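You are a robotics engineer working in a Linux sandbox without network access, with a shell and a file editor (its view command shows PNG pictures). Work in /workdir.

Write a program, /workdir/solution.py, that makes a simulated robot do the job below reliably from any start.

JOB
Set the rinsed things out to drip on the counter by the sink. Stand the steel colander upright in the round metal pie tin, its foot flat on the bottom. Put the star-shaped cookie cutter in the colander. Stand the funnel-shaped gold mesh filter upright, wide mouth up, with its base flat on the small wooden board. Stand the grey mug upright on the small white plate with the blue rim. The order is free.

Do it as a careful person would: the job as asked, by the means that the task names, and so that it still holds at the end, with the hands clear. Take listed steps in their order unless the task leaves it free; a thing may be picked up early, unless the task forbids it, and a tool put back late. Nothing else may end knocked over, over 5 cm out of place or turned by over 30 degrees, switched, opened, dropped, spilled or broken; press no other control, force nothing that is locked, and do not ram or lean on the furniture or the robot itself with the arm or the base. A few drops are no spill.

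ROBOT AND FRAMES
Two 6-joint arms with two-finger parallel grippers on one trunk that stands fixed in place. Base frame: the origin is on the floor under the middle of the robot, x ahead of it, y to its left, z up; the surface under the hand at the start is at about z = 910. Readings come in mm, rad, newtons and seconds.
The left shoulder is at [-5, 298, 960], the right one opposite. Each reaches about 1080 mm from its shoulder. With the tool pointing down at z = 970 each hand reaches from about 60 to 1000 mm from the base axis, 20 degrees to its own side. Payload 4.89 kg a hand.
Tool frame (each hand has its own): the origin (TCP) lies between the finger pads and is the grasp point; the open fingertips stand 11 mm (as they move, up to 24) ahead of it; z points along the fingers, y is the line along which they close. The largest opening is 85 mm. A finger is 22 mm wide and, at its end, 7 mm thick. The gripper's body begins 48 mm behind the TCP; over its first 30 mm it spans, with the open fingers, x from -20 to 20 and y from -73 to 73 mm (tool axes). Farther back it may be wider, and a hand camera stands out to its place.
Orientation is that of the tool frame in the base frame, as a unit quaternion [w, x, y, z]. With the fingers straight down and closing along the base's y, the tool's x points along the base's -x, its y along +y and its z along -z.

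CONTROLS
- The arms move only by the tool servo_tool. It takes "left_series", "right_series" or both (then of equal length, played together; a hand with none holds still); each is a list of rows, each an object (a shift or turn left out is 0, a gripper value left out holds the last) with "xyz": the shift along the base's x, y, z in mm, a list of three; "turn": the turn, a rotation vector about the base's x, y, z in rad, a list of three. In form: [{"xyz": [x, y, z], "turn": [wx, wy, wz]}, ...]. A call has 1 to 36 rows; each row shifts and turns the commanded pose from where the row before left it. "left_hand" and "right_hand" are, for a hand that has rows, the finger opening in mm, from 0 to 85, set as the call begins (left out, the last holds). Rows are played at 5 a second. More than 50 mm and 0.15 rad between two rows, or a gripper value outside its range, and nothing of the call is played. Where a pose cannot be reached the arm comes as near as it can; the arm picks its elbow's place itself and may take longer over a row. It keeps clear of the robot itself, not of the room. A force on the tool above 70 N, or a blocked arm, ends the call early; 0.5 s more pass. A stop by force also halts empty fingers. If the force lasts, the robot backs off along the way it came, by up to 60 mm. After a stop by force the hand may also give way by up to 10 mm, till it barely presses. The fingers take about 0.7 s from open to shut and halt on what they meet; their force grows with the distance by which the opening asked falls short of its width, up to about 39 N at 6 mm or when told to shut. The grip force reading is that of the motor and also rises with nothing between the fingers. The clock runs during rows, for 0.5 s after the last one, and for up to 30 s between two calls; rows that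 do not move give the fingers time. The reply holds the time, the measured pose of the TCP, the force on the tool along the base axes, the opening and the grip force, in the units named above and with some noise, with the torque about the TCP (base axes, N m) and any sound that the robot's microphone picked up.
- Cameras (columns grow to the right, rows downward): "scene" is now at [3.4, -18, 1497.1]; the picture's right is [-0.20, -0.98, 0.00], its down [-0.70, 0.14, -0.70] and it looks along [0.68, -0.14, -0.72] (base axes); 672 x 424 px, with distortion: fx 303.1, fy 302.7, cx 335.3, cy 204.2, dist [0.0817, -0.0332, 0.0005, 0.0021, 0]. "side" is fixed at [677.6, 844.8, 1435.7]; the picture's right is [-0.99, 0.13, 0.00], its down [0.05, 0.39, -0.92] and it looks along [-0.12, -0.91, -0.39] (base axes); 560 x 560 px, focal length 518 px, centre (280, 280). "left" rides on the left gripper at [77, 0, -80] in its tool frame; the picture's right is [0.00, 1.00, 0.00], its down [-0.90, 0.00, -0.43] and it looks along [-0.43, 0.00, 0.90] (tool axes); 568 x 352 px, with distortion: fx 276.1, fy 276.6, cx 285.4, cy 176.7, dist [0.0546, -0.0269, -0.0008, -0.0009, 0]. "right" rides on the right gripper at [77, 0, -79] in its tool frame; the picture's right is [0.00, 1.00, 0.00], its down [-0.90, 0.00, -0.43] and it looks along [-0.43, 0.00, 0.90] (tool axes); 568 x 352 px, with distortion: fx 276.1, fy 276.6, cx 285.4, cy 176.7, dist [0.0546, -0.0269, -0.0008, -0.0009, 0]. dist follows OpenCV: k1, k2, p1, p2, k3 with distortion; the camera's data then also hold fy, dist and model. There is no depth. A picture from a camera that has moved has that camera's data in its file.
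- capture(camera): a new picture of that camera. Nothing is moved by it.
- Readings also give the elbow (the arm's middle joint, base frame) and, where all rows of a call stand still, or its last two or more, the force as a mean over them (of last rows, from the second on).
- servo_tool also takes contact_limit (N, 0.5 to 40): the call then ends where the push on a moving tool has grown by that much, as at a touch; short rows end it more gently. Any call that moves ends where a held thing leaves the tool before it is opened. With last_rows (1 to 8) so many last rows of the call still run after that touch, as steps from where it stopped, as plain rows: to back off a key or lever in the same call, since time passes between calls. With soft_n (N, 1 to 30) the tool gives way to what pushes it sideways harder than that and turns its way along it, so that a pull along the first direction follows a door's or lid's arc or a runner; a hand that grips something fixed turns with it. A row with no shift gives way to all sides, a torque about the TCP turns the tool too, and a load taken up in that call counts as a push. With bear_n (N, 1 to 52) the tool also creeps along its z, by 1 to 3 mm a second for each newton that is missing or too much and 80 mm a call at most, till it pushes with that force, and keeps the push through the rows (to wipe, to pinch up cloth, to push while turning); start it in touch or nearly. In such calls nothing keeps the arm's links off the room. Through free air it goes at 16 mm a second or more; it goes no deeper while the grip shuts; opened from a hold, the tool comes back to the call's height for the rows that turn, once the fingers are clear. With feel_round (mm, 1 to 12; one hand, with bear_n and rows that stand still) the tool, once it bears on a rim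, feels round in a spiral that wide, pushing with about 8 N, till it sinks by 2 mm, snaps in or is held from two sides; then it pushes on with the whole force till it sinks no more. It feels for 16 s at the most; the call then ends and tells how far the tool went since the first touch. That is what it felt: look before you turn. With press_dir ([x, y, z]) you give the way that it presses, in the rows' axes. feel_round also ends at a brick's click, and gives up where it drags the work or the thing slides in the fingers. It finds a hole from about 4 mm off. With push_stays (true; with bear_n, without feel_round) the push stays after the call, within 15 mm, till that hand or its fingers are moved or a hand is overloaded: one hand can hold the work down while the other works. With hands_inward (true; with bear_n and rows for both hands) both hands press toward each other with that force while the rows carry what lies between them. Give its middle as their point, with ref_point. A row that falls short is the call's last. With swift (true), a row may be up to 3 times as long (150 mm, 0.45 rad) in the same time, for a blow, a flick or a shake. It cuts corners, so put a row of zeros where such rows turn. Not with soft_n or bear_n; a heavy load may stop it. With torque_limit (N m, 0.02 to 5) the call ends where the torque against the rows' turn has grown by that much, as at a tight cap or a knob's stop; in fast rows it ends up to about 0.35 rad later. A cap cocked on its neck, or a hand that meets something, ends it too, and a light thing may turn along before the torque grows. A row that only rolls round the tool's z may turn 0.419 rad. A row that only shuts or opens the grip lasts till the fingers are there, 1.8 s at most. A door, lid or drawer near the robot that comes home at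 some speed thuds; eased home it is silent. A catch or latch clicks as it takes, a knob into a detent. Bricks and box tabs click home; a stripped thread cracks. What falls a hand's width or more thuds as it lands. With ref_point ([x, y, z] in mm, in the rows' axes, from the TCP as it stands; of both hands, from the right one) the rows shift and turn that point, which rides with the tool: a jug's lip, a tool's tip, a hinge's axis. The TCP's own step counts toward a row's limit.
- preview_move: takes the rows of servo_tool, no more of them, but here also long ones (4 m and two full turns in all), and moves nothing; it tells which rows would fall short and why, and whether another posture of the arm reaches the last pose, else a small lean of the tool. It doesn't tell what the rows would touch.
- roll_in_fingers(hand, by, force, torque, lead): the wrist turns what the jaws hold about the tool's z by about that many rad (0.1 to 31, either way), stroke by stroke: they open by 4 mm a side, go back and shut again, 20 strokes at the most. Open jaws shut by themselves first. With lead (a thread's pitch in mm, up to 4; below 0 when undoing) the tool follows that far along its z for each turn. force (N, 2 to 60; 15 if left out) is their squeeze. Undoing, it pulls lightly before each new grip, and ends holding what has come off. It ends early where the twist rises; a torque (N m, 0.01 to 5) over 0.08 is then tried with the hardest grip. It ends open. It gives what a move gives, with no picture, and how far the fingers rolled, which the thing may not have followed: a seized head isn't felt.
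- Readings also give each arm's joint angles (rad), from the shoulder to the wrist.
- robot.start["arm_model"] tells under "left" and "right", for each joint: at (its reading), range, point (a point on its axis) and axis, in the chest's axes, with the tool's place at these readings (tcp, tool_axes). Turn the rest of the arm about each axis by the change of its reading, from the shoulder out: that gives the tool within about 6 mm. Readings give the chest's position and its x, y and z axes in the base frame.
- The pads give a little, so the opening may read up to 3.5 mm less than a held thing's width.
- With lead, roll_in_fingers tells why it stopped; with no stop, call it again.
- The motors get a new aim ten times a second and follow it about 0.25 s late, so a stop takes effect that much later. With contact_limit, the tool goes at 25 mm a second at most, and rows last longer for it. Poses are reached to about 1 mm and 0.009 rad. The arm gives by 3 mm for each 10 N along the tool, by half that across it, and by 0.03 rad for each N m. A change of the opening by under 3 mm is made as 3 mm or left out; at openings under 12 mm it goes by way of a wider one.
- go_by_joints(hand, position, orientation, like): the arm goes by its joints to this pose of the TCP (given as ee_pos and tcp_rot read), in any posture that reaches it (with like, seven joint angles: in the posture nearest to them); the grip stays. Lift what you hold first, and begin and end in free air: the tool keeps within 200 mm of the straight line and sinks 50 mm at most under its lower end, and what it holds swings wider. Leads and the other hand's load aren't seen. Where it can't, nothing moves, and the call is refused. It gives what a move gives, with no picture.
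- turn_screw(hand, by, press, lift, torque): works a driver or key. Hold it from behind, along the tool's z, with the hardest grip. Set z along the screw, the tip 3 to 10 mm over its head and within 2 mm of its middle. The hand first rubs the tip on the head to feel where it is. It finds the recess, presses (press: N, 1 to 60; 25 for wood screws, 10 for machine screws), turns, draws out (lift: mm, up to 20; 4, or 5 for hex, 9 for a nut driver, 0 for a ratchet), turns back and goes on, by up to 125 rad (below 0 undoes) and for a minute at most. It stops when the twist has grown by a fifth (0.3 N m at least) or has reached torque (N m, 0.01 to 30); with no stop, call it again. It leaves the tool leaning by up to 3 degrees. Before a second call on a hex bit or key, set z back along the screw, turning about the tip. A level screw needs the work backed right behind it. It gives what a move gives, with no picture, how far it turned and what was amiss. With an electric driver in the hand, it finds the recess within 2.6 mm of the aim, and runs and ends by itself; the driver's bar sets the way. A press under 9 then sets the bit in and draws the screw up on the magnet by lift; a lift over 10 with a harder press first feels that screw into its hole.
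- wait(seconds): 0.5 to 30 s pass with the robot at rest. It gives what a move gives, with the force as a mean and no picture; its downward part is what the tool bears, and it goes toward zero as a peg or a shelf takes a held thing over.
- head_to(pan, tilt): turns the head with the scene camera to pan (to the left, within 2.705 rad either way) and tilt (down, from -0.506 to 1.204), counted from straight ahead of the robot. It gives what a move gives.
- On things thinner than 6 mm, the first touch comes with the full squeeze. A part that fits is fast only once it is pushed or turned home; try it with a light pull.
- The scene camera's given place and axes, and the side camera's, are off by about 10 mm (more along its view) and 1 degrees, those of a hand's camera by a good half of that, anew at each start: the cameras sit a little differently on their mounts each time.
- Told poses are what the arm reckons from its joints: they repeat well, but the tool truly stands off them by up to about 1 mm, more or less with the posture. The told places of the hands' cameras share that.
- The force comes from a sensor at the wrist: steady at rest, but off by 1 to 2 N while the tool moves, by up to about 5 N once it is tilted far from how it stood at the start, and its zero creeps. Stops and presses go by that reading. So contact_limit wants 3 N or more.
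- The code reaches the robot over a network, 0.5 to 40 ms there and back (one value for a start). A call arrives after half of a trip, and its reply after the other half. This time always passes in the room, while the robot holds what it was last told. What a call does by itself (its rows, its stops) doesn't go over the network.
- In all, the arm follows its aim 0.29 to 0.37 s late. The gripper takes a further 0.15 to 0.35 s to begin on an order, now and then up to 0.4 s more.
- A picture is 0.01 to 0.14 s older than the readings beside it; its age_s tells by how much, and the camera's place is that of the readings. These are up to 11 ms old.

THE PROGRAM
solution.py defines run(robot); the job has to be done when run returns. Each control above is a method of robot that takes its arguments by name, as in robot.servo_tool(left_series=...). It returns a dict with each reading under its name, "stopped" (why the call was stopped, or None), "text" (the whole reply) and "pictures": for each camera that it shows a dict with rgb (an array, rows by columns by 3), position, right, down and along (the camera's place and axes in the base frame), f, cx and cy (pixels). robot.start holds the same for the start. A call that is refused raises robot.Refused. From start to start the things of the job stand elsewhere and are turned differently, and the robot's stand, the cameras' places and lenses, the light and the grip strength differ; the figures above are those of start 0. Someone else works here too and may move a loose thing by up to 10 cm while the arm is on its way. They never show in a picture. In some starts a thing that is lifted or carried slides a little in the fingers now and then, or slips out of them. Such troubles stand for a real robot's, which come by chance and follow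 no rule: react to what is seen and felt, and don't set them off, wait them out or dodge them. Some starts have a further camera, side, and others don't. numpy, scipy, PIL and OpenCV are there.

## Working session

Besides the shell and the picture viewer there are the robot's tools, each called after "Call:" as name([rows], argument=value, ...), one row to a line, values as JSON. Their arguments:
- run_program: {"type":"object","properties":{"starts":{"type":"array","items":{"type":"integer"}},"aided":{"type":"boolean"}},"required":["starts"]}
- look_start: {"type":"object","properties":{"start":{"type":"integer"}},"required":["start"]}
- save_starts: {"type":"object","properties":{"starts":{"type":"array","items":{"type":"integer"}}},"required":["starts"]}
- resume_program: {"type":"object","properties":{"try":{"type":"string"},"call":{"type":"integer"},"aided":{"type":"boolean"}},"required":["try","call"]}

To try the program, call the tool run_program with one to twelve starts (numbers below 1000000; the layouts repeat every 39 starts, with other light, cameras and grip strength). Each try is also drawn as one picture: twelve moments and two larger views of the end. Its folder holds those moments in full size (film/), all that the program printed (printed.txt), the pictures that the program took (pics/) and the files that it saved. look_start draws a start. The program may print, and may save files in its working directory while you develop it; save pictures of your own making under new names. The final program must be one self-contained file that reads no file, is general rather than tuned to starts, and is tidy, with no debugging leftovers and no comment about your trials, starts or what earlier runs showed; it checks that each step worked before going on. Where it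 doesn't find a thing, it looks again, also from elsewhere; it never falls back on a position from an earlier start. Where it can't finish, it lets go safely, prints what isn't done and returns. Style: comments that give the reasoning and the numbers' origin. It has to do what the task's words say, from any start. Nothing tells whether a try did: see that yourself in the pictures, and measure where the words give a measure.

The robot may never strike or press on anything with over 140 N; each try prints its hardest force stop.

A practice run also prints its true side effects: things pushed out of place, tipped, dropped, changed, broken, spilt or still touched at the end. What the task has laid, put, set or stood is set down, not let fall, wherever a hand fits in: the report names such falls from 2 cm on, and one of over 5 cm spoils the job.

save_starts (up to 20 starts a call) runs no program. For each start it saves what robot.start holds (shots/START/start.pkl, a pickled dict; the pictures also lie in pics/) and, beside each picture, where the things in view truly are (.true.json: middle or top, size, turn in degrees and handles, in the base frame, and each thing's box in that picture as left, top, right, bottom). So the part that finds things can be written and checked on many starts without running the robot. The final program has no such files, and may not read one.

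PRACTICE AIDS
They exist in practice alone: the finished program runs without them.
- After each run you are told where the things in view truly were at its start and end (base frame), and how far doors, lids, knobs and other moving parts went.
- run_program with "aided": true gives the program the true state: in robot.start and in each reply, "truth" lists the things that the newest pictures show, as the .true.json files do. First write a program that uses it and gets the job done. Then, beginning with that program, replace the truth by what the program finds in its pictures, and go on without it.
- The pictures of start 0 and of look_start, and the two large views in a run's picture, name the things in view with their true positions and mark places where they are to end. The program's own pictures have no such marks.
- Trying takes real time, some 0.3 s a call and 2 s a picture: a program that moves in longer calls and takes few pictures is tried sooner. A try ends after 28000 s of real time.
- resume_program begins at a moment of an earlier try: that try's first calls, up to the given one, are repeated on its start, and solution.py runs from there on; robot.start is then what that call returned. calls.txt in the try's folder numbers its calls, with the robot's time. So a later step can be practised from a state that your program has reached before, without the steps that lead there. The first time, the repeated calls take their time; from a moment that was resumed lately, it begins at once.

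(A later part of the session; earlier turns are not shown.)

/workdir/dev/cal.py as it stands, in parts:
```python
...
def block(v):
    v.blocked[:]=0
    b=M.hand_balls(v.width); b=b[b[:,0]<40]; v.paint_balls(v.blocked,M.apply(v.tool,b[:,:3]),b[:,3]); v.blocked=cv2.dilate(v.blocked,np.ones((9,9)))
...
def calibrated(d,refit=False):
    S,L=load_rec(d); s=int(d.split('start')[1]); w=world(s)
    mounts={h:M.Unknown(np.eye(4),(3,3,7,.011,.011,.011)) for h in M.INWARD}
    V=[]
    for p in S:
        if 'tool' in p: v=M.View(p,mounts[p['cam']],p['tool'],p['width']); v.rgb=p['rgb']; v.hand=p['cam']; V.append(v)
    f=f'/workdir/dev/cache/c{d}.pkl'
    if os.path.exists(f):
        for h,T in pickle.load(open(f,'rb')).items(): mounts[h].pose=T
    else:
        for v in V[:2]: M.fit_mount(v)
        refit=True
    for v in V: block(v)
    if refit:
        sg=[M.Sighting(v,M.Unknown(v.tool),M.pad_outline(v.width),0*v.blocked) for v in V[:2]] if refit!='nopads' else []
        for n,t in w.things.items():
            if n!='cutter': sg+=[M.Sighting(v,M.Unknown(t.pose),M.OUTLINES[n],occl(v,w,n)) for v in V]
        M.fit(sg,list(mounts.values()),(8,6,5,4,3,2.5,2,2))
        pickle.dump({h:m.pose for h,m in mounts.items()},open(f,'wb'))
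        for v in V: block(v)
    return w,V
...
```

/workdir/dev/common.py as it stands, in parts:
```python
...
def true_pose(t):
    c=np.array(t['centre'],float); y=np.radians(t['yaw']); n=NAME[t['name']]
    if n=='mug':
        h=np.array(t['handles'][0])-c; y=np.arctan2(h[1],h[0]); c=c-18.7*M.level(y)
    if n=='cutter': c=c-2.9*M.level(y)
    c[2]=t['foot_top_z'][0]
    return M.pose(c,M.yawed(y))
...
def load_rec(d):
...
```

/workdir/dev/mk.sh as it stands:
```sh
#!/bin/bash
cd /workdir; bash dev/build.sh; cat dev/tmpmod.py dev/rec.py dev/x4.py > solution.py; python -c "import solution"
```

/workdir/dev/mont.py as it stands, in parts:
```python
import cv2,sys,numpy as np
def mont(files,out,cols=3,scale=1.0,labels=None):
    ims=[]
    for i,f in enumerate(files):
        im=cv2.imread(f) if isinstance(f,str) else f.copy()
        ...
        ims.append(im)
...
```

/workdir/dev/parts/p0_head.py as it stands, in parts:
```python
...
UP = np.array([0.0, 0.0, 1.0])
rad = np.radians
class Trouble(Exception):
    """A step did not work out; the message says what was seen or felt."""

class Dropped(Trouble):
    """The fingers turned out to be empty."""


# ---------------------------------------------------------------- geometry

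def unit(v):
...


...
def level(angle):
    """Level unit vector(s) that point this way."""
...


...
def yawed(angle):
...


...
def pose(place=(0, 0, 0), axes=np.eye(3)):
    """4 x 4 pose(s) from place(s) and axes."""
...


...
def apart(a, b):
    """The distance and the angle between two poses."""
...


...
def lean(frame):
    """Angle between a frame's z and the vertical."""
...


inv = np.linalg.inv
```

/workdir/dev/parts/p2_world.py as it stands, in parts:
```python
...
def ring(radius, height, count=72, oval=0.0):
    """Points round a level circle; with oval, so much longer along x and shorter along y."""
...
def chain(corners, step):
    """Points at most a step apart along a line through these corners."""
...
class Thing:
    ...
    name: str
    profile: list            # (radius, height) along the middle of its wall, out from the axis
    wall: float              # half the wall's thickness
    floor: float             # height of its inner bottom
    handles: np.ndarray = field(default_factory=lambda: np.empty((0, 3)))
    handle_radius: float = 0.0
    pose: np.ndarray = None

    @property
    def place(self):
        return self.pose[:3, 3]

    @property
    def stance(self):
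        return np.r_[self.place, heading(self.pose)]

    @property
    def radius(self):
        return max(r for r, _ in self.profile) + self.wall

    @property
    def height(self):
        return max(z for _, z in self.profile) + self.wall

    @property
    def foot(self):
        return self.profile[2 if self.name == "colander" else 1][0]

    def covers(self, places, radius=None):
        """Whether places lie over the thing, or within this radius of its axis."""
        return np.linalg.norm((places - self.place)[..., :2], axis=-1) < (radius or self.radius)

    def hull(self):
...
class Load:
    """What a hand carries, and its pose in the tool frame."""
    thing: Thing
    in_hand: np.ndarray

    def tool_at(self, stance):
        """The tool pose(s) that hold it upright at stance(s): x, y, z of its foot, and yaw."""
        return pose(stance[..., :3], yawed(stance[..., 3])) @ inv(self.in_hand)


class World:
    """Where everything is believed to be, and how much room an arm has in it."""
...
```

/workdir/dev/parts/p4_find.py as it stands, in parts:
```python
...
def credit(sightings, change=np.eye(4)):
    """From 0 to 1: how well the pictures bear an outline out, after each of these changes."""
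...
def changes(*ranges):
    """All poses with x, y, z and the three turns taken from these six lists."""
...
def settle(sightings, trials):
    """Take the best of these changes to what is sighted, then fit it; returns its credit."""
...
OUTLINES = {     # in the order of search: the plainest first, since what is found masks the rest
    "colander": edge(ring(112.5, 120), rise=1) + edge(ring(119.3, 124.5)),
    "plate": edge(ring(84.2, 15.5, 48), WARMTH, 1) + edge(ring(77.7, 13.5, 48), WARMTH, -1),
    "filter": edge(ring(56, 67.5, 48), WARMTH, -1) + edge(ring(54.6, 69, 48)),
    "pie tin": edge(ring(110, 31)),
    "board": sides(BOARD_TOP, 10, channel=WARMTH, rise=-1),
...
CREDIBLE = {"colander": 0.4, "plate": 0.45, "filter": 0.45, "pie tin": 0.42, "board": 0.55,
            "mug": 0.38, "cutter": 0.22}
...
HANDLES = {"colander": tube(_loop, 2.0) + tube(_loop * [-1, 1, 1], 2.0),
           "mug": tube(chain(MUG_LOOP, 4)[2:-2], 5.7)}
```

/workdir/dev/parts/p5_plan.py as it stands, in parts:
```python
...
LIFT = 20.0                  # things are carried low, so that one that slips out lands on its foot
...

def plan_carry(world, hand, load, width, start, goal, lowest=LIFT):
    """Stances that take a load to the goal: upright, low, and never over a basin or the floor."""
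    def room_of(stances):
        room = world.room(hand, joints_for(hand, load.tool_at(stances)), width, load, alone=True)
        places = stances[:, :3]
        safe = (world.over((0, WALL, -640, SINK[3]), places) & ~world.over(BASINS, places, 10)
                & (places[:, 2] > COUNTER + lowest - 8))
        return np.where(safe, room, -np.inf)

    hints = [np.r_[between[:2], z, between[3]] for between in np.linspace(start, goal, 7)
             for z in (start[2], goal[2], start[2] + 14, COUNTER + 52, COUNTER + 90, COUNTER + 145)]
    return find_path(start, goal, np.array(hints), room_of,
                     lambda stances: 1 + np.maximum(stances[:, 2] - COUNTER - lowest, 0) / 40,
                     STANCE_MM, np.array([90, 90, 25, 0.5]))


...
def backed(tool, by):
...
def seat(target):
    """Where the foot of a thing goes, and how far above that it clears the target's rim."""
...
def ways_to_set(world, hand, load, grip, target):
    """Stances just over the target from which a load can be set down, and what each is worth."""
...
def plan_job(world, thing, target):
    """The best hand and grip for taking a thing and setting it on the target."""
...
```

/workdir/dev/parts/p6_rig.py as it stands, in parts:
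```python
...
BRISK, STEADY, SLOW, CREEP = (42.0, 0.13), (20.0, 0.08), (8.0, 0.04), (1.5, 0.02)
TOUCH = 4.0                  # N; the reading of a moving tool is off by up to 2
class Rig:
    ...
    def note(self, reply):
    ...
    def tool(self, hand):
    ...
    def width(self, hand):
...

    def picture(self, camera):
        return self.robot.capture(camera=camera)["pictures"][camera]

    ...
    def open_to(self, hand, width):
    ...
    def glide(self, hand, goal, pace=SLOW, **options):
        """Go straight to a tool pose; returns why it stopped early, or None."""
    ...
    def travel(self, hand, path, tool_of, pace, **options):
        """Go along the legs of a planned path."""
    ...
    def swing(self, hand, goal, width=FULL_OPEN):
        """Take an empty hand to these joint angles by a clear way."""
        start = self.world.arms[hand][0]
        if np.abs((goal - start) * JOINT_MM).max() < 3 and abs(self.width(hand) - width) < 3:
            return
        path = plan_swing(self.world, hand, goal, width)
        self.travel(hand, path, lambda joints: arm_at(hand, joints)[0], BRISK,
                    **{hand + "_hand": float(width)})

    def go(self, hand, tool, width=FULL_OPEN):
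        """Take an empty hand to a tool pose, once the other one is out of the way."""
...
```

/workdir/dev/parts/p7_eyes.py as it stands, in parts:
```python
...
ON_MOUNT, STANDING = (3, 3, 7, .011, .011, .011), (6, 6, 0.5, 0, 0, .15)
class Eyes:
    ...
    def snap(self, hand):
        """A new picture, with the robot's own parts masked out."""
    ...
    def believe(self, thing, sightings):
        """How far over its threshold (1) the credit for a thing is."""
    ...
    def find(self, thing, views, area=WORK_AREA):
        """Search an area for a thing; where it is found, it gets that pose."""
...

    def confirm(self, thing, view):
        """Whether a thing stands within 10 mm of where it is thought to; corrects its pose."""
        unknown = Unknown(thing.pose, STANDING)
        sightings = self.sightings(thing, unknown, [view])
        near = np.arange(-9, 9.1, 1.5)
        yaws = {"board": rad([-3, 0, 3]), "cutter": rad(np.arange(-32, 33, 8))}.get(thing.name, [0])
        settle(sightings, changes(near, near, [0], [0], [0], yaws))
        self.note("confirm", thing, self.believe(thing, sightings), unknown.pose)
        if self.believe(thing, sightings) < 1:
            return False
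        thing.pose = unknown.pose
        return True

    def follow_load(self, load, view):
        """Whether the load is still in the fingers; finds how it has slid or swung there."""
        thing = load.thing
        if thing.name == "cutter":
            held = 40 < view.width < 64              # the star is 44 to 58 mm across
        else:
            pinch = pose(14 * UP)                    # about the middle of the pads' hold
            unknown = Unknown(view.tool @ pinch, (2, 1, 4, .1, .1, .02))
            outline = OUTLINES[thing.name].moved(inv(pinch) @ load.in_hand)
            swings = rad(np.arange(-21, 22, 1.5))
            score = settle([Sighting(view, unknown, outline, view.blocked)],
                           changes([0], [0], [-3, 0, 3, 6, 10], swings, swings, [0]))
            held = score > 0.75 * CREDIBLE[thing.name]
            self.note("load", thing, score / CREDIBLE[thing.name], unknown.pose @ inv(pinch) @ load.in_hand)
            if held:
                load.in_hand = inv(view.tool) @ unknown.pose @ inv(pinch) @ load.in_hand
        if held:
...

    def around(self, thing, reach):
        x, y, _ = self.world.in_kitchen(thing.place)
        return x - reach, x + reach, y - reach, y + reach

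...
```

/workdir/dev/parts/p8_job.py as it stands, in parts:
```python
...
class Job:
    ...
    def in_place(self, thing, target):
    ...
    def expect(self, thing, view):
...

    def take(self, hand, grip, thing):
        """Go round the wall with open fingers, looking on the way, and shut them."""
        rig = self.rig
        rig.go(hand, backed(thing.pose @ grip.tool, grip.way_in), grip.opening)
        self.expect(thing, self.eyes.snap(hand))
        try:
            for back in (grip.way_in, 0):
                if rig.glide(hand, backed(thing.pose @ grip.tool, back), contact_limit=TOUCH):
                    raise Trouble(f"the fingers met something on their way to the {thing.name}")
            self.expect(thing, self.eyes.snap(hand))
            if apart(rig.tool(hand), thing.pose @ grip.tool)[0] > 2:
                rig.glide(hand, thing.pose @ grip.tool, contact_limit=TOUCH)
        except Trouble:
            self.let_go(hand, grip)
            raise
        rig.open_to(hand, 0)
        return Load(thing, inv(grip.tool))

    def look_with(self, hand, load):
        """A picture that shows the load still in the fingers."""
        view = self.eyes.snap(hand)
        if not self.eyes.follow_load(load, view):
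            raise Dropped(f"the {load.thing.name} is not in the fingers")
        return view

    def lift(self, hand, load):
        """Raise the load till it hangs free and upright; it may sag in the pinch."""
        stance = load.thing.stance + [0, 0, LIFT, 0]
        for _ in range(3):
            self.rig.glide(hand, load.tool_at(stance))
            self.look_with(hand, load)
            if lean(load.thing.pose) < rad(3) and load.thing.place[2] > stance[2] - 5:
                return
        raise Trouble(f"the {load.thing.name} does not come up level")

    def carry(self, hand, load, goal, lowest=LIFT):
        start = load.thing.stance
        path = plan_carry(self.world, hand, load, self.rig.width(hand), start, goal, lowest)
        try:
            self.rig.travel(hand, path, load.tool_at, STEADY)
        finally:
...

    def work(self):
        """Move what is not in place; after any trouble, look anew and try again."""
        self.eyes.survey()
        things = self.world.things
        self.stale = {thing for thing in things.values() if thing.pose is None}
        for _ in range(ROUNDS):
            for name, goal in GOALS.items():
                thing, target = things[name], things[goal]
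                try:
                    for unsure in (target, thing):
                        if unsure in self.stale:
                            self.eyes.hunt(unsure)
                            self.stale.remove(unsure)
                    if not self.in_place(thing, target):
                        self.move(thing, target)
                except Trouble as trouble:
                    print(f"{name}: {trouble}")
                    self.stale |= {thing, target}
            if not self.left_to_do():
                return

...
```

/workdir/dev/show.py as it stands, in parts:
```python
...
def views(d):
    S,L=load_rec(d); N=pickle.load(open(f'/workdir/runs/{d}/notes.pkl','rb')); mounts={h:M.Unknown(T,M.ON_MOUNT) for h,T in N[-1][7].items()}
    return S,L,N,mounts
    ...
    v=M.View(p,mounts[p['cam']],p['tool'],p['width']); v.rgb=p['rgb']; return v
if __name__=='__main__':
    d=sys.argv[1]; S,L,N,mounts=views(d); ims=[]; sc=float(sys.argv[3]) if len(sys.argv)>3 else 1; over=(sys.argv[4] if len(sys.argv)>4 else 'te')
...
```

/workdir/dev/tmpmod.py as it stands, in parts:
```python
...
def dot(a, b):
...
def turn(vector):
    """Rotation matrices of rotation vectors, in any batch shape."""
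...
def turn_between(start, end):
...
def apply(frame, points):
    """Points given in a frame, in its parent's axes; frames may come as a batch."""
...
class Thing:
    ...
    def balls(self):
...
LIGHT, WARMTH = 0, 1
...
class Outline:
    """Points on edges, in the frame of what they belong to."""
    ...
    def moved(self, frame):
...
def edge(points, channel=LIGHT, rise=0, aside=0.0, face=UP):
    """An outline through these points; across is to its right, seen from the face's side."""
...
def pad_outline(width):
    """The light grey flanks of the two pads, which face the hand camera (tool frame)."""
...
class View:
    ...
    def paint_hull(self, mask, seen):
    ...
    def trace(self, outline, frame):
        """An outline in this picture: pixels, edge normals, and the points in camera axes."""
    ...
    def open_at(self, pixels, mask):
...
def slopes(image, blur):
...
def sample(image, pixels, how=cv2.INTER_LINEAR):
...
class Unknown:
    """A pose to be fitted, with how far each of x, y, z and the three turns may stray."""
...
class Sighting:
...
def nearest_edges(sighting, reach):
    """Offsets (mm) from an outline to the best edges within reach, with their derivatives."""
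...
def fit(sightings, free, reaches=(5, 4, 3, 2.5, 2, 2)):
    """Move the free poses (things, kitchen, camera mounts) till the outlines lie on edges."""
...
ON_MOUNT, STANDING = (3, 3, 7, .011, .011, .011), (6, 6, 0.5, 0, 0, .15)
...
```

View /workdir/dev/m1.png

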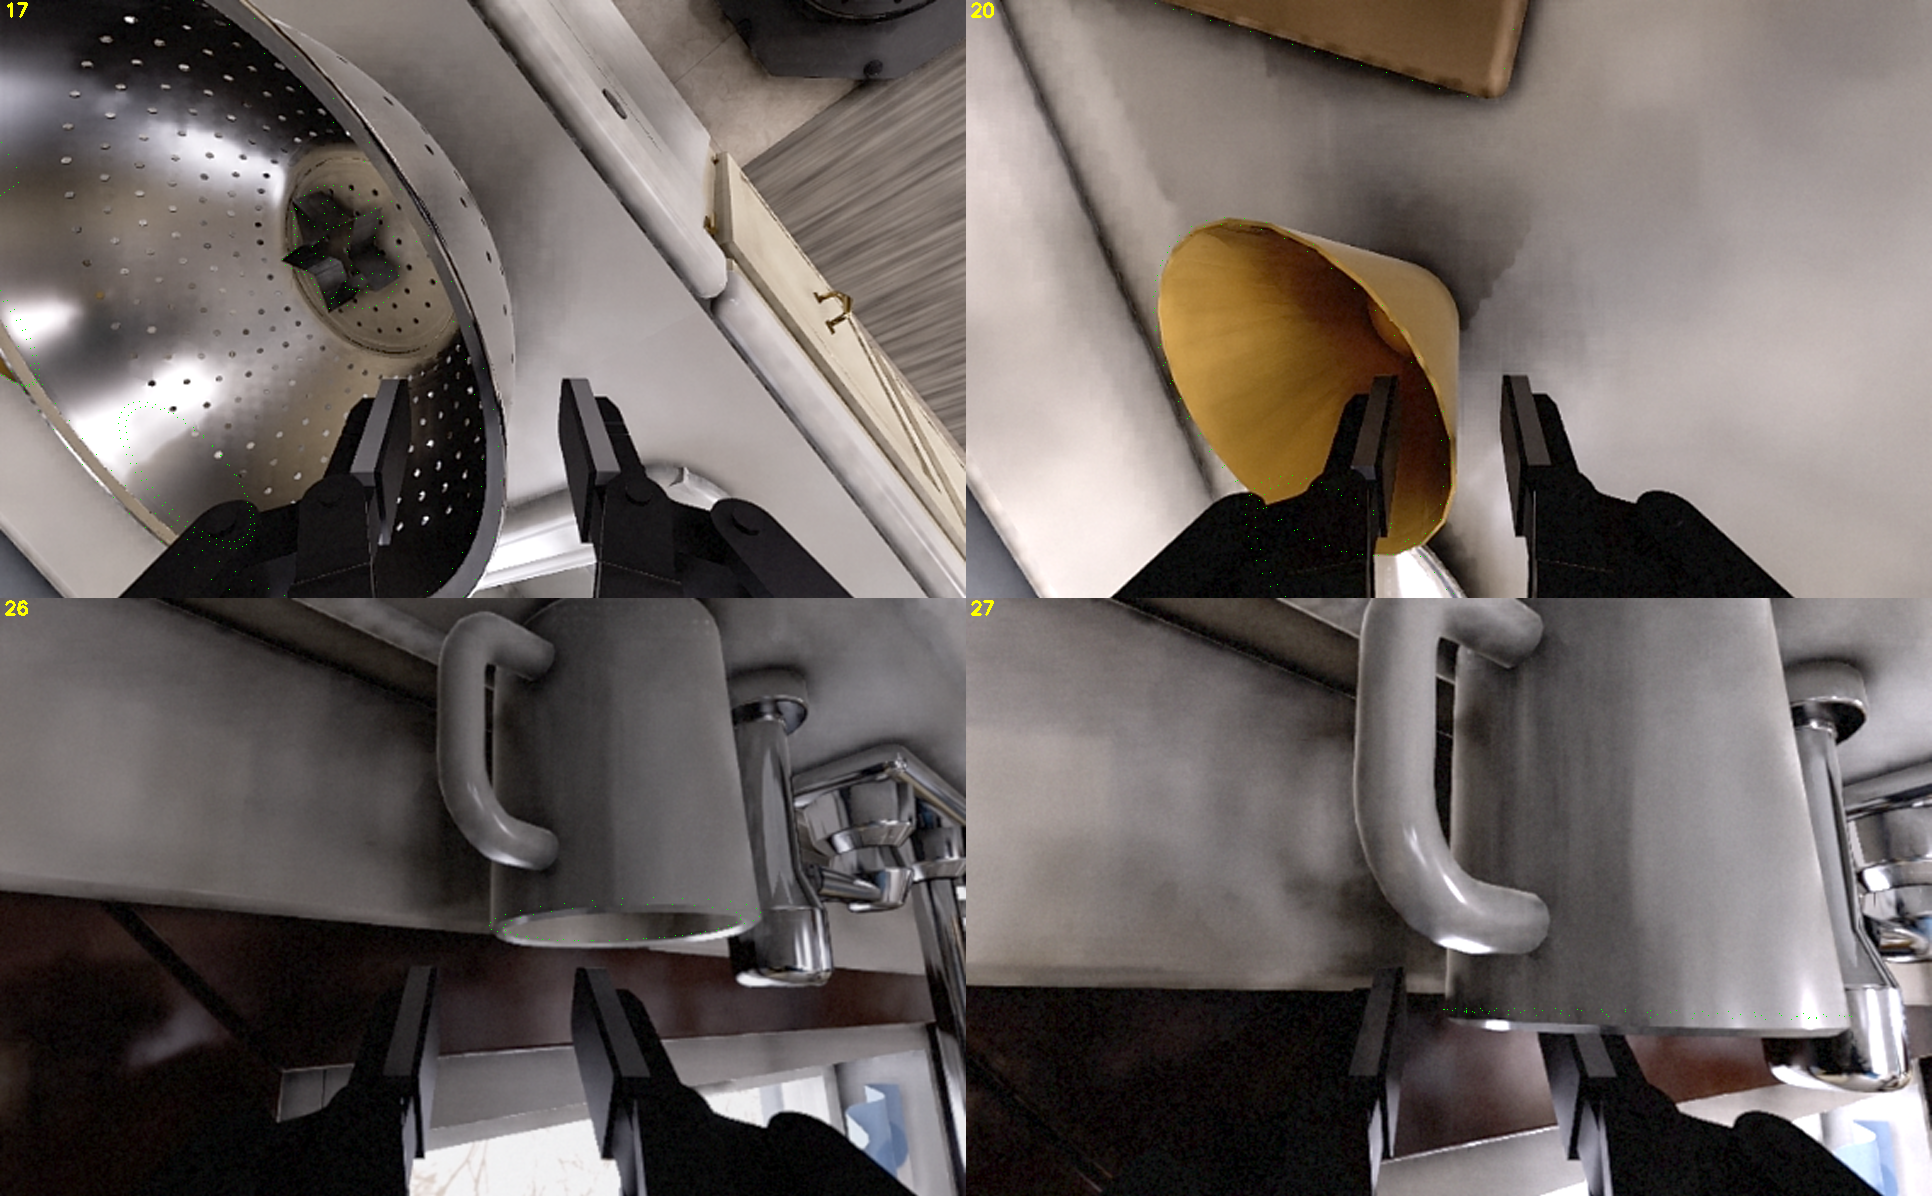

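```bash
cd /workdir && python - <<'EOF'
import re
def sub(f,a,b,n=1):
    s=open(f).read(); assert a in s,(f,a); open(f,'w').write(s.replace(a,b) if n==0 else s.replace(a,b,n))
f='dev/parts/p2_world.py'
sub(f,'''    @property
    def foot(self):
        return self.profile[2 if self.name == "colander" else 1][0]
''','''    @property
    def side(self):
        """The profile from the foot's edge up."""
        return np.array(self.profile[2 if self.name == "colander" else 1:], float)

    @property
    def foot(self):
        return self.side[0, 0]

    def hides(self, points, eye):
        """Whether its own wall lies between these points and an eye, all in its own frame."""
        rays = points + np.arange(9, 260, 3.0)[:, None, None] * unit(eye - points)
        radii, heights = self.side.T
        inside = np.hypot(rays[..., 0], rays[..., 1]) < np.interp(rays[..., 2], heights, radii) - 1
        low = rays[..., 2] < heights[-1] - 2
        return ((inside[1:] != inside[:-1]) & low[1:] & low[:-1]).any(0)
''')
f='dev/parts/p4_find.py'
s=open(f).read()
s+='''# From close by a rim may be seen edge on; the flanks and the bottom then carry the fit.
CLOSE_RINGS = {
    "colander": edge(ring(112.5, 120)) + edge(ring(119.3, 124.5)) + edge(ring(45, 22.5, 36)),
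    "filter": edge(ring(54.6, 69, 48)) + edge(ring(54.6, 69, 48), WARMTH, -1) + edge(ring(17, 1, 16)),
    "mug": edge(ring(35.2, 95, 36)) + edge(ring(40, 94.5, 36)) + edge(ring(38, 3, 36)),
}
FLANKS = {"colander": [(71.5, 37), (89.5, 58), (102.5, 84), (111, 112)],
          "filter": [(19, 4), (53, 65)], "mug": [(38.3, 8), (39.6, 90)]}


def flanks(profile, eye, **kind):
    """Where the sight lines from an eye graze a round wall with this profile."""
    radius, height = chain(profile, 4).T
    flare = np.gradient(radius) / np.gradient(height)
    cosine = (radius + flare * (eye[2] - height)) / np.hypot(*eye[:2])
    parts = []
    for side in (-1, 1):
        out = level(np.arctan2(eye[1], eye[0]) + side * np.arccos(np.clip(cosine, -1, 1)))
        part = edge(out * radius[:, None] + np.outer(height, UP), **kind)
        parts.append(replace(part, along=unit(out * flare[:, None] + UP),
                             across=unit(out - np.outer(flare, UP)))[np.abs(cosine) < 0.97])
    return parts[0] + parts[1]


def close_outline(thing, frame, view):
    """The edges that a thing at this pose shows to a near camera."""
    if thing.name not in CLOSE_RINGS:
        return OUTLINES[thing.name]
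    eye = (inv(frame) @ view.pose)[:3, 3]
    outline = CLOSE_RINGS[thing.name]
    if thing.name == "mug":
        outline = outline + HANDLES["mug"]
    kind = dict(channel=WARMTH, rise=-1) if thing.name == "filter" else {}
    return outline[~thing.hides(outline.points, eye)] + flanks(FLANKS[thing.name], eye, **kind)
'''
open(f,'w').write(s)

f='dev/parts/p6_rig.py'
sub(f,'.max() < 3 and','.max() < 8 and')
sub(f,'''    def picture(self, camera):''','''    def holds(self, hand):
        """For shut fingers: they read under 1 mm when empty, and 4 on the thinnest wall."""
        return self.width(hand) > 2

    def picture(self, camera):''')

f='dev/parts/p7_eyes.py'
s=open(f).read()
a=s.index('    def confirm('); b=s.index('    def around(')
s=s[:a]+'''    def confirm(self, thing, view):
        """Whether a thing stands within 6 mm of where it is thought to; corrects its pose."""
        unknown = Unknown(thing.pose, STANDING)
        sightings = self.sightings(thing, unknown, [view], close_outline(thing, thing.pose, view))
        near = np.arange(-6, 6.1, 1)
        yaws = {"board": rad([-3, 0, 3]), "cutter": rad(np.arange(-32, 33, 8))}.get(thing.name, [0])
        settle(sightings, changes(near, near, [0], [0], [0], yaws))
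        self.note("confirm", thing, self.believe(thing, sightings), unknown.pose)
        if self.believe(thing, sightings) < 0.6:
            return False
        thing.pose = unknown.pose
        return True

    def follow_load(self, load, view):
        """Find how the load has sagged, slid or swung in the fingers."""
        thing = load.thing
        if thing.name != "cutter":
            pinch = pose(14 * UP)                    # about the middle of the pads' hold
            unknown = Unknown(view.tool @ pinch, (2, 1, 3, .1, .1, .02))
            outline = close_outline(thing, view.tool @ load.in_hand, view)
            sightings = [Sighting(view, unknown, outline.moved(inv(pinch) @ load.in_hand), view.blocked)]
            fit(sightings, [unknown], (10, 8, 6, 5, 4, 3, 2, 2))
            score = credit(sightings) / CREDIBLE[thing.name]
            self.note("load", thing, score, unknown.pose @ inv(pinch) @ load.in_hand)
            if score > 0.6:
                load.in_hand = inv(view.tool) @ unknown.pose @ inv(pinch) @ load.in_hand
        self.world.move(thing, view.tool @ load.in_hand)

'''+s[b:]
open(f,'w').write(s)

f='dev/parts/p8_job.py'
s=open(f).read()
a=s.index('    def take('); b=s.index('    def work(')
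s=s[:a]+'''    def take(self, hand, grip, thing):
        """Go round the wall with open fingers, looking on the way, and shut them."""
        rig = self.rig
        rig.go(hand, backed(thing.pose @ grip.tool, grip.way_in), grip.opening)
        try:
            for back in (grip.way_in, 0):
                for _ in range(2):
                    goal = backed(thing.pose @ grip.tool, back)
                    if apart(rig.tool(hand), goal)[0] > 3 and rig.glide(hand, goal, contact_limit=TOUCH):
                        raise Trouble(f"the fingers met something on their way to the {thing.name}")
                    if _ == 0:
                        self.expect(thing, self.eyes.snap(hand))
        except Trouble:
            self.let_go(hand, grip)
            raise
        in_hand = inv(rig.tool(hand)) @ thing.pose
        rig.open_to(hand, 0)
        return Load(thing, inv(grip.tool))

    def look_with(self, hand, load):
        """A picture, from which the pose of the load in the fingers is brought up to date."""
        if not self.rig.holds(hand):
            raise Trouble(f"the {load.thing.name} is not in the fingers")
        view = self.eyes.snap(hand)
        self.eyes.follow_load(load, view)
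        return view

    def lift(self, hand, load):
        """Raise the load till it hangs free and upright; it may sag in the pinch."""
        stance = load.thing.stance + [0, 0, LIFT, 0]
        for _ in range(3):
            self.rig.glide(hand, load.tool_at(stance))
            self.look_with(hand, load)
            if lean(load.thing.pose) < rad(3) and load.thing.place[2] > stance[2] - 5:
                return
        raise Trouble(f"the {load.thing.name} does not come up level")

    def carry(self, hand, load, goal):
        path = plan_carry(self.world, hand, load, self.rig.width(hand), load.thing.stance, goal)
        try:
            for leg in zip(path, path[1:]):
                load.trail.append(leg[0])
                self.rig.travel(hand, leg, load.tool_at, STEADY)
        finally:
            self.world.move(load.thing, self.rig.tool(hand) @ load.in_hand)

    def lower(self, hand, load, foot):
        """Bring the load upright over this place and down till it touches; tells how high."""
        rig, now = self.rig, load.thing.stance
        for height, pace in ((now[2], SLOW), (foot[2] + 5, SLOW), (foot[2] - 12, CREEP)):
            goal = load.tool_at(np.r_[foot[:2], height, now[3]])
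            if rig.glide(hand, goal, pace, contact_limit=TOUCH):
                break
        self.world.move(load.thing, rig.tool(hand) @ load.in_hand)
        return load.thing.place[2] - foot[2]

    def set_on(self, hand, grip, load, target):
        """Carry the load over the target and lower it till it stands there, still held."""
        thing = load.thing
        for _ in range(4):
            stances, value = ways_to_set(self.world, hand, load, grip, target)
            if not np.isfinite(value.max()):
                raise Trouble(f"there is no room to set the {thing.name} on the {target.name}")
            hover = stances[value.argmax()]
            self.carry(hand, load, hover)
            view = self.look_with(hand, load)
            if not self.eyes.confirm(target, view):
                if not self.eyes.find(target, [view], self.eyes.around(target, 130)):
                    raise Trouble(f"the {target.name} is not seen where it should be")
                continue
            height = self.lower(hand, load, seat(target)[0])
            view = self.look_with(hand, load)
            self.eyes.note("touch", thing, height, thing.pose)
            # From inside the colander its rim is out of sight, but it cannot have left then.
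            if (abs(height) < 6 and (target.name == "colander" or self.eyes.confirm(target, view))
                    and self.in_place(thing, target)):
                return
            self.rig.glide(hand, load.tool_at(np.r_[thing.place[:2], hover[2], thing.stance[3]]))
            self.look_with(hand, load)
        raise Trouble(f"the {thing.name} does not come to stand on the {target.name}")

    def let_go(self, hand, grip):
        """Open, and draw the fingers out the way they came."""
        self.rig.open_to(hand, grip.opening)
        self.rig.glide(hand, backed(self.rig.tool(hand), grip.way_in), contact_limit=2 * TOUCH)

    def put_back(self, hand, load, origin):
        """Feel back along the way that the load came, and set it down where it stood."""
        with contextlib.suppress(Trouble):
            self.rig.travel(hand, [load.thing.stance, *load.trail[::-1]], load.tool_at, SLOW,
                            contact_limit=TOUCH)
        if self.rig.holds(hand):
            self.look_with(hand, load)
            self.lower(hand, load, np.r_[load.thing.place[:2], origin[2]])

    def move(self, thing, target):
        world = self.world
        hand, grip = plan_job(world, thing, target)
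        origin = thing.stance
        load = self.take(hand, grip, thing)
        try:
            self.look_with(hand, load)
            self.lift(hand, load)
            self.set_on(hand, grip, load, target)
        except Trouble:
            if self.rig.holds(hand):
                self.put_back(hand, load, origin)
            raise
        finally:
            self.let_go(hand, grip)
        world.move(thing, pose(np.r_[thing.place[:2], seat(target)[0][2]], yawed(thing.stance[3])))
        self.expect(thing, self.eyes.snap(hand))

'''+s[b:]
open(f,'w').write(s)
sub('dev/parts/p2_world.py','''    in_hand: np.ndarray

''','''    in_hand: np.ndarray
    trail: list = field(default_factory=list)        # the stances that it has come by

''')
sub('dev/parts/p0_head.py','''class Dropped(Trouble):
    """The fingers turned out to be empty."""


''','')
sub('dev/parts/p5_plan.py','start, goal, lowest=LIFT):','start, goal):')
sub('dev/parts/p5_plan.py','lowest','LIFT',0)
s=open('dev/x4.py').read()
if 'ROUNDS' not in s: open('dev/x4.py','w').write('ROUNDS=2\n'+s)
EOF
bash dev/mk.sh && cat > dev/t_close.py <<'EOF'
from show import *
d=sys.argv[1]; S,L,N,mounts=views(d); ims=[]; w=M.World(); sc=1.6
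for k,n in eval(sys.argv[2]):
    p=S[k]; v=view(p,mounts); g=np.clip((p['rgb']/np.percentile(p['rgb'],98))**0.7*235,0,255).astype(np.uint8)
    im=cv2.resize(g,None,fx=sc,fy=sc,interpolation=cv2.INTER_CUBIC); T=true_pose(p['truth'][n]); o=M.close_outline(w.things[n],T,v)
    for u in v.trace(o,T)[0]: cv2.circle(im,(int((u[0]+.5)*sc),int((u[1]+.5)*sc)),1,(0,255,0),-1)
    ims.append(im[...,::-1].copy())
mont(ims,'/workdir/dev/m1.png',2,1)
EOF
python dev/t_close.py 008_start0 "[(17,'colander'),(20,'filter'),(26,'mug'),(27,'mug')]"
```

```text
(no output)
```

View /workdir/dev/m1.png

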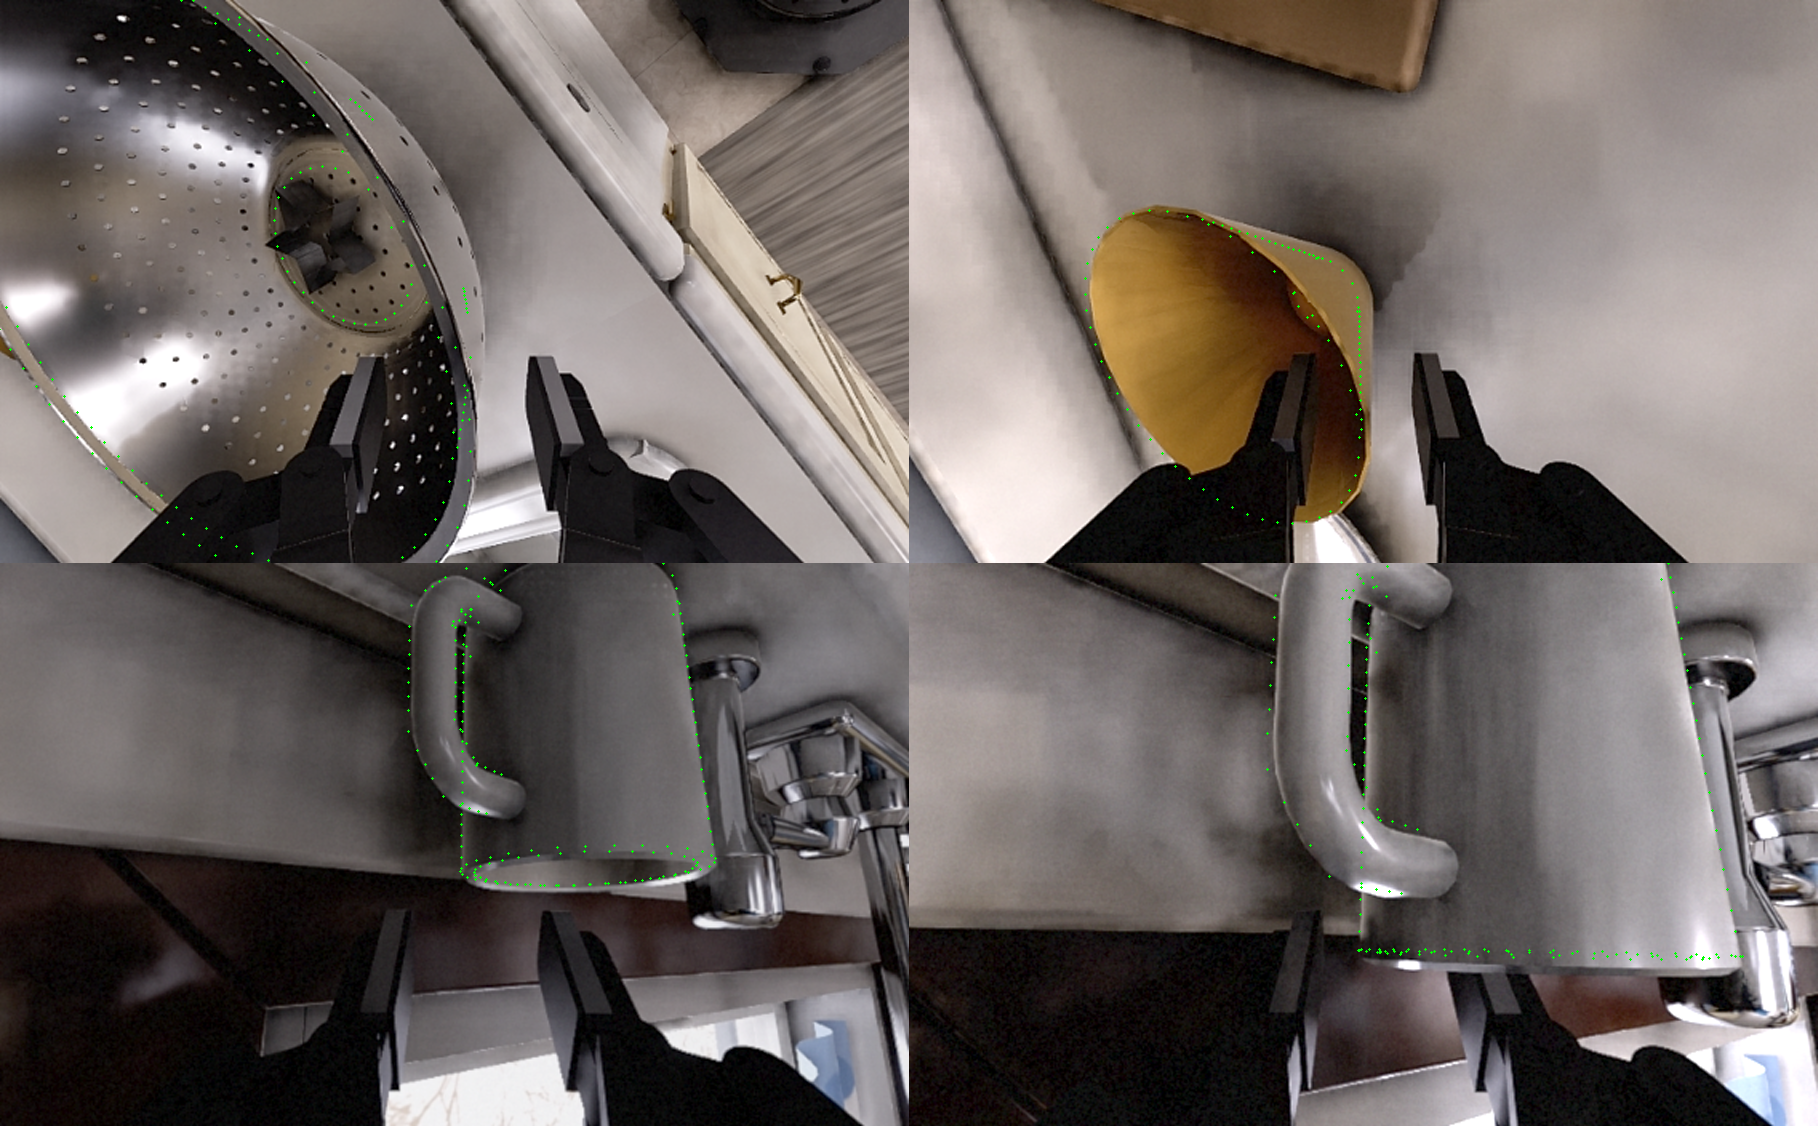

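```bash
cd /workdir && cat > dev/bundle.py <<'EOF'
# joint fit of mounts and shape parameters against true poses
from show import *
from cal import block
def mkshape():
    return {
 'colander':dict(rings=[[112.5,120,0,0],[119.3,124.5,0,0],[51,22.5,0,0]],fl=[[78,37],[88,47],[95,58],[101,70],[106,84],[110,98],[112,112]]),
 'filter':dict(rings=[[54.6,69,0,0],[54.6,69,1,-1],[23,1,1,-1]],fl=[[25,4],[39,35],[53,65]]),
 'mug':dict(rings=[[35.2,97,0,0],[39.5,97,0,0],[36,3,0,0]],fl=[[37.5,8],[39,90]]),
 'pie tin':dict(rings=[[110,31,0,0]]),
 'plate':dict(rings=[[84.2,15.5,1,1],[77.7,13.5,1,-1]])}
SH=pickle.load(open('/workdir/dev/shape.pkl','rb')) if os.path.exists('/workdir/dev/shape.pkl') else mkshape()
W=M.World()
def occl(v,poses,name):
    m=v.blocked.copy(); e=v.pose[:3,3]
    for n in ('colander','mug','filter'):
        if n!=name and n in poses and (np.linalg.norm(poses[n][:3,3]+50*M.UP-e)<np.linalg.norm(poses[name][:3,3]-e)) and name!='colander':
            v.paint_hull(m,M.apply(M.inv(v.pose)@poses[n],W.things[n].balls[0]*[1.08,1.08,1.02]))
    return m
def edges(v,T,o,mask,reach):
    px=v.trace(o,T)[0]; k=v.open_at(px,mask)
    if k.sum()<4: return None
    o=o[k]; return (o,)+M.nearest_edges(M.Sighting(v,M.Unknown(T),o,mask),reach)
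def load(runs,maxn=40):
    D=[]
    for d in runs:
        if os.path.exists(f'/workdir/runs/{d}/notes.pkl'): S,L,N,mounts=views(d)
        else:
            S,L=load_rec(d); mounts={h:M.Unknown(T,M.ON_MOUNT) for h,T in pickle.load(open(f'/workdir/dev/cache/c{d}.pkl','rb')).items()}
        V=[]; seen=[]
        for k,p in enumerate(S):
            if 'tool' not in p: continue
            if any(M.apart(p['tool'],t)[0]<8 and abs(p['width']-w)<5 for t,w in seen): continue
            seen.append((p['tool'],p['width']))
            v=view(p,mounts); block(v); v.k=k; v.hand=p['cam']; del v.rgb; v.channels=None
            v.poses={n:true_pose(t) for n,t in p['truth'].items() if t['tilt']==0 and t['foot_top_z'][1]-t['foot_top_z'][0]<t['size'][2]+1.5}
            V.append(v)
        D.append((d,mounts,V[:maxn]))
    return D
def step(D,reach,near=420,fixshape=False):
    idx={}; 
    def I(key): return idx.setdefault(key,len(idx))
    R=[]; stats={}
    for d,mounts,V in D:
        for v in V:
            mi=[I((d,v.hand,j)) for j in range(6)]
            def add(f,cols,tag):
                if f is None: return
                o,off,w,bp,bm=f; stats.setdefault(tag,[]).append((np.abs(off)*w).sum()/max(w.sum(),1e-6)); w=w/(1+(2*off/reach)**2)*min(1,30/len(off))
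                c=cols(o,bp[:,:3]); R.append((mi+[I(k) for k in c],np.c_[tuple([bm]+list(c.values()))],off,w))
            if v.k<2 or v.width>80 and v.k<4:
                add(edges(v,v.tool,M.pad_outline(v.width),0*v.blocked,min(reach,1.5)),lambda o,own:{('pad','x'):own[:,0],('pad','z'):own[:,2]},'pad')
            for n,T in v.poses.items():
                eye=(M.inv(T)@v.pose)[:3,3]
                if np.linalg.norm(eye)>near: continue
                mask=occl(v,v.poses,n); th=W.things[n]
                if n=='board': add(edges(v,T,M.OUTLINES[n],mask,reach),lambda o,own:{('board','r'):M.dot(own,o.across),('board','z'):own[:,2]},'board')
                if n not in SH: continue
                for i,(r,z,ch,rise) in enumerate(SH[n]['rings']):
                    o=M.edge(M.ring(r,z,60),ch,rise)
                    if 'fl' in SH[n]: o=o[~th.hides(o.points,eye)]
                    if len(o.points): add(edges(v,T,o,mask,reach),lambda o,own:{(n,'ring',i,0):M.dot(own,o.across),(n,'ring',i,1):own[:,2]},(n,i))
                if 'fl' in SH[n]:
                    fl=np.array(SH[n]['fl'],float); o=M.flanks(fl,eye,**(dict(channel=1,rise=-1) if n=='filter' else {}))
                    if len(o.points): add(edges(v,T,o,mask,reach),lambda o,own:{(n,'fl',i,0):M.dot(own,M.unit(o.points*[1,1,0]))*np.interp(o.points[:,2],fl[:,1],np.eye(len(fl))[i]) for i in range(len(fl))},(n,'fl'))
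    n=len(idx); A=np.zeros((n,n)); b=np.zeros(n)
    for c,J,off,w in R: A[np.ix_(c,c)]+=J.T@(J*w[:,None]); b[c]+=J.T@(w*off)
    for k,i in idx.items():
        A[i,i]+=1/M.ON_MOUNT[k[2]]**2/4 if k[1] in M.INWARD else (1e6 if fixshape else 1.0)
    x=np.linalg.solve(A,b); sd=np.sqrt(np.diag(np.linalg.inv(A))); other={}
    for d,mounts,V in D:
        for h,m in mounts.items():
            if (d,h,0) in idx: s=x[[idx[d,h,j] for j in range(6)]]; m.pose=m.pose@M.pose(s[:3],M.turn(s[3:]))
    for k,i in idx.items():
        if k[1] in ('ring','fl'): SH[k[0]]['rings' if k[1]=='ring' else 'fl'][k[2]][k[3]]+=x[i]
        elif k[1] not in M.INWARD: other[k]=round(x[i],2)
    return other,{k:round(float(np.median(v)),2) for k,v in stats.items()},{k:sd[i] for k,i in idx.items()}
if __name__=='__main__':
    D=load(eval(sys.argv[1]))
    for reach in (4,4,4,3,3,2.5,2.5,2,2,2): other,st,sd=step(D,reach)
    print(other); print(st)
    for n,s in SH.items(): print(n,{k:np.round(v,1).tolist() for k,v in s.items()},[round(sd.get((n,'fl',i,0),0),1) for i in range(len(s.get('fl',[])))])
    pickle.dump(SH,open('/workdir/dev/shape.pkl','wb'))
    for d,m,V in D: pickle.dump({h:u.pose for h,u in m.items()},open(f'/workdir/dev/cache/b{d}.pkl','wb'))
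    if os.path.exists(f'/workdir/runs/{D[0][0]}/notes.pkl'):
        N=pickle.load(open(f'/workdir/runs/{D[0][0]}/notes.pkl','rb'))
        for h in M.INWARD: e=M.inv(N[-1][7][h])@D[0][1][h].pose; print(h,e[:3,3],np.degrees(M.turn_between(np.eye(3),e[:3,:3]))*10)
EOF
time python dev/bundle.py "['008_start0']+SURV"
```

```text
{('pad', 'x'): np.float64(-0.09), ('pad', 'z'): np.float64(-0.71), ('board', 'r'): np.float64(-0.07), ('board', 'z'): np.float64(-0.3)}
{'pad': 0.28, ('mug', 0): 0.68, ('mug', 1): 0.69, ('mug', 2): 0.67, ('mug', 'fl'): 0.39, ('plate', 0): 0.3, ('plate', 1): 0.33, ('filter', 0): 0.4, ('filter', 1): 0.72, ('filter', 2): 0.68, ('filter', 'fl'): 0.78, ('colander', 0): 0.49, ('colander', 1): 0.63, ('colander', 2): 0.69, 'board': 0.69, ('pie tin', 0): 0.48, ('colander', 'fl'): 0.74}
colander {'rings': [[112.7, 120.9, 0.0, 0.0], [119.3, 125.5, 0.0, 0.0], [54.2, 19.8, 0.0, 0.0]], 'fl': [[78.0, 37.0], [88.2, 47.0], [95.2, 58.0], [101.9, 70.0], [106.4, 84.0], [107.6, 98.0], [110.7, 112.0]]} [np.float64(1.0), np.float64(0.8), np.float64(0.5), np.float64(0.3), np.float64(0.3), np.float64(0.3), np.float64(0.2)]
filter {'rings': [[54.5, 69.1, 0.0, 0.0], [55.9, 67.1, 1.0, -1.0], [21.9, -1.2, 1.0, -1.0]], 'fl': [[26.4, 4.0], [36.8, 35.0], [54.7, 65.0]]} [np.float64(0.1), np.float64(0.1), np.float64(0.1)]
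mug {'rings': [[37.2, 98.9, 0.0, 0.0], [37.3, 98.9, 0.0, 0.0], [36.9, -0.7, 0.0, 0.0]], 'fl': [[38.3, 8.0], [40.1, 90.0]]} [np.float64(0.1), np.float64(0.1)]
pie tin {'rings': [[109.4, 31.9, 0.0, 0.0]]} []
plate {'rings': [[84.1, 16.2, 1.0, 1.0], [78.3, 14.2, 1.0, -1.0]]} []
left [ 0.   0.8 -0.4] [ 0.5 -0.  -0.8]
right [-1.8  0.4 -0.2] [ 1.5  1.8 -0.4]
real	0m10.008s
user	0m10.402s
sys	0m0.416s
```

```bash
cd /workdir && cat > dev/t_heat2.py <<'EOF'
from bundle import *
D=load(eval(sys.argv[1]))
for d,m,V in D:
    f=f'/workdir/dev/cache/b{d}.pkl'
    if os.path.exists(f):
        for h,T in pickle.load(open(f,'rb')).items(): m[h].pose=T
out=[]
for n,rs,zs,ch in (('mug',np.arange(26,46,.5),np.arange(-6,106,.5),0),('filter',np.arange(12,62,.5),np.arange(-6,76,.5),1),('filter',np.arange(12,62,.5),np.arange(-6,76,.5),0),('colander',np.arange(40,126,.5),np.arange(-6,132,.5),0)):
    th=W.things[n]; Hs=np.zeros((2,len(zs),len(rs))); C=Hs*0+1e-6; fl=np.array(SH[n]['fl'])
    for d,m,V in D:
        for v in V:
            if n not in v.poses: continue
            T=v.poses[n]; eye=(M.inv(T)@v.pose)[:3,3]; dist=np.linalg.norm(eye-th.height*.7*M.UP)
            if dist>300: continue
            wt=(150/max(dist,150))**3; mask=occl(v,v.poses,n)
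            R,Z=np.meshgrid(rs,zs)
            flare=np.interp(Z,(fl[1:,1]+fl[:-1,1])/2,np.diff(fl[:,0])/np.diff(fl[:,1])); cos=(R+flare*(eye[2]-Z))/np.hypot(*eye[:2])
            def acc(k,ang,along,across,ok):
                P=(M.level(ang)*R[...,None]+Z[...,None]*M.UP).reshape(-1,3); N=len(P)
                o=M.Outline(P,along.reshape(-1,3),across.reshape(-1,3),np.full(N,ch),np.full(N,-1 if ch else 0),np.zeros(N))
                px,nm,_=v.trace(o,T); px=px.reshape(R.shape+(2,)); nm=nm.reshape(px.shape); s=v.open_at(px,mask)&ok
                sl=M.sample(v.slopes[ch],px); r=M.dot(sl,nm); t=M.dot(sl,sl); sup=np.sqrt(np.abs(r))*(2*r*r-t)/(t+1e-5) if not ch else np.sqrt(np.abs(r))*np.sign(-r)*r*r/(t+1e-5)
                Hs[k]+=wt*sup*s; C[k]+=wt*s
            for side in (-1,1):
                ang=np.arctan2(eye[1],eye[0])+side*np.arccos(np.clip(cos,-1,1)); o_=M.level(ang)
                acc(0,ang,M.unit(o_*flare[...,None]+M.UP),M.unit(o_-flare[...,None]*M.UP),np.abs(cos)<.97)
            for a in np.arange(24)*np.pi/12+.1:
                ang=R*0+a; acc(1,ang,M.level(ang+np.pi/2),M.level(ang),True)
    for k in (0,1):
        H=Hs[k]/(C[k]+.3); H=np.clip(H/H.max(),0,1); im=cv2.applyColorMap((H*255).astype(np.uint8),cv2.COLORMAP_INFERNO); im=cv2.resize(im,None,fx=3,fy=3,interpolation=cv2.INTER_NEAREST)[::-1].copy()
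        for r in range(int(rs[0]//10+1)*10,int(rs[-1]),10): x=int((r-rs[0])*6+1); im[::4,x]=(0,160,0); cv2.putText(im,str(r),(x-8,12),0,.4,(255,255,255),1)
        for z in range(0,int(zs[-1]),10): y=im.shape[0]-1-int((z-zs[0])*6+1); im[y,::4]=(0,160,0); cv2.putText(im,str(z),(0,y),0,.4,(255,255,255),1)
        out.append(np.pad(im,((840-im.shape[0],0),(0,6),(0,0)),constant_values=60))
a=np.hstack(out[:4]+out[5:6]); b=np.hstack(out[6:]); cv2.imwrite('/workdir/dev/m1.png',np.hstack([a,b]))
EOF
time python dev/t_heat2.py "['008_start0']+SURV"
```

```text
real	0m21.015s
user	0m20.764s
sys	0m0.372s
```

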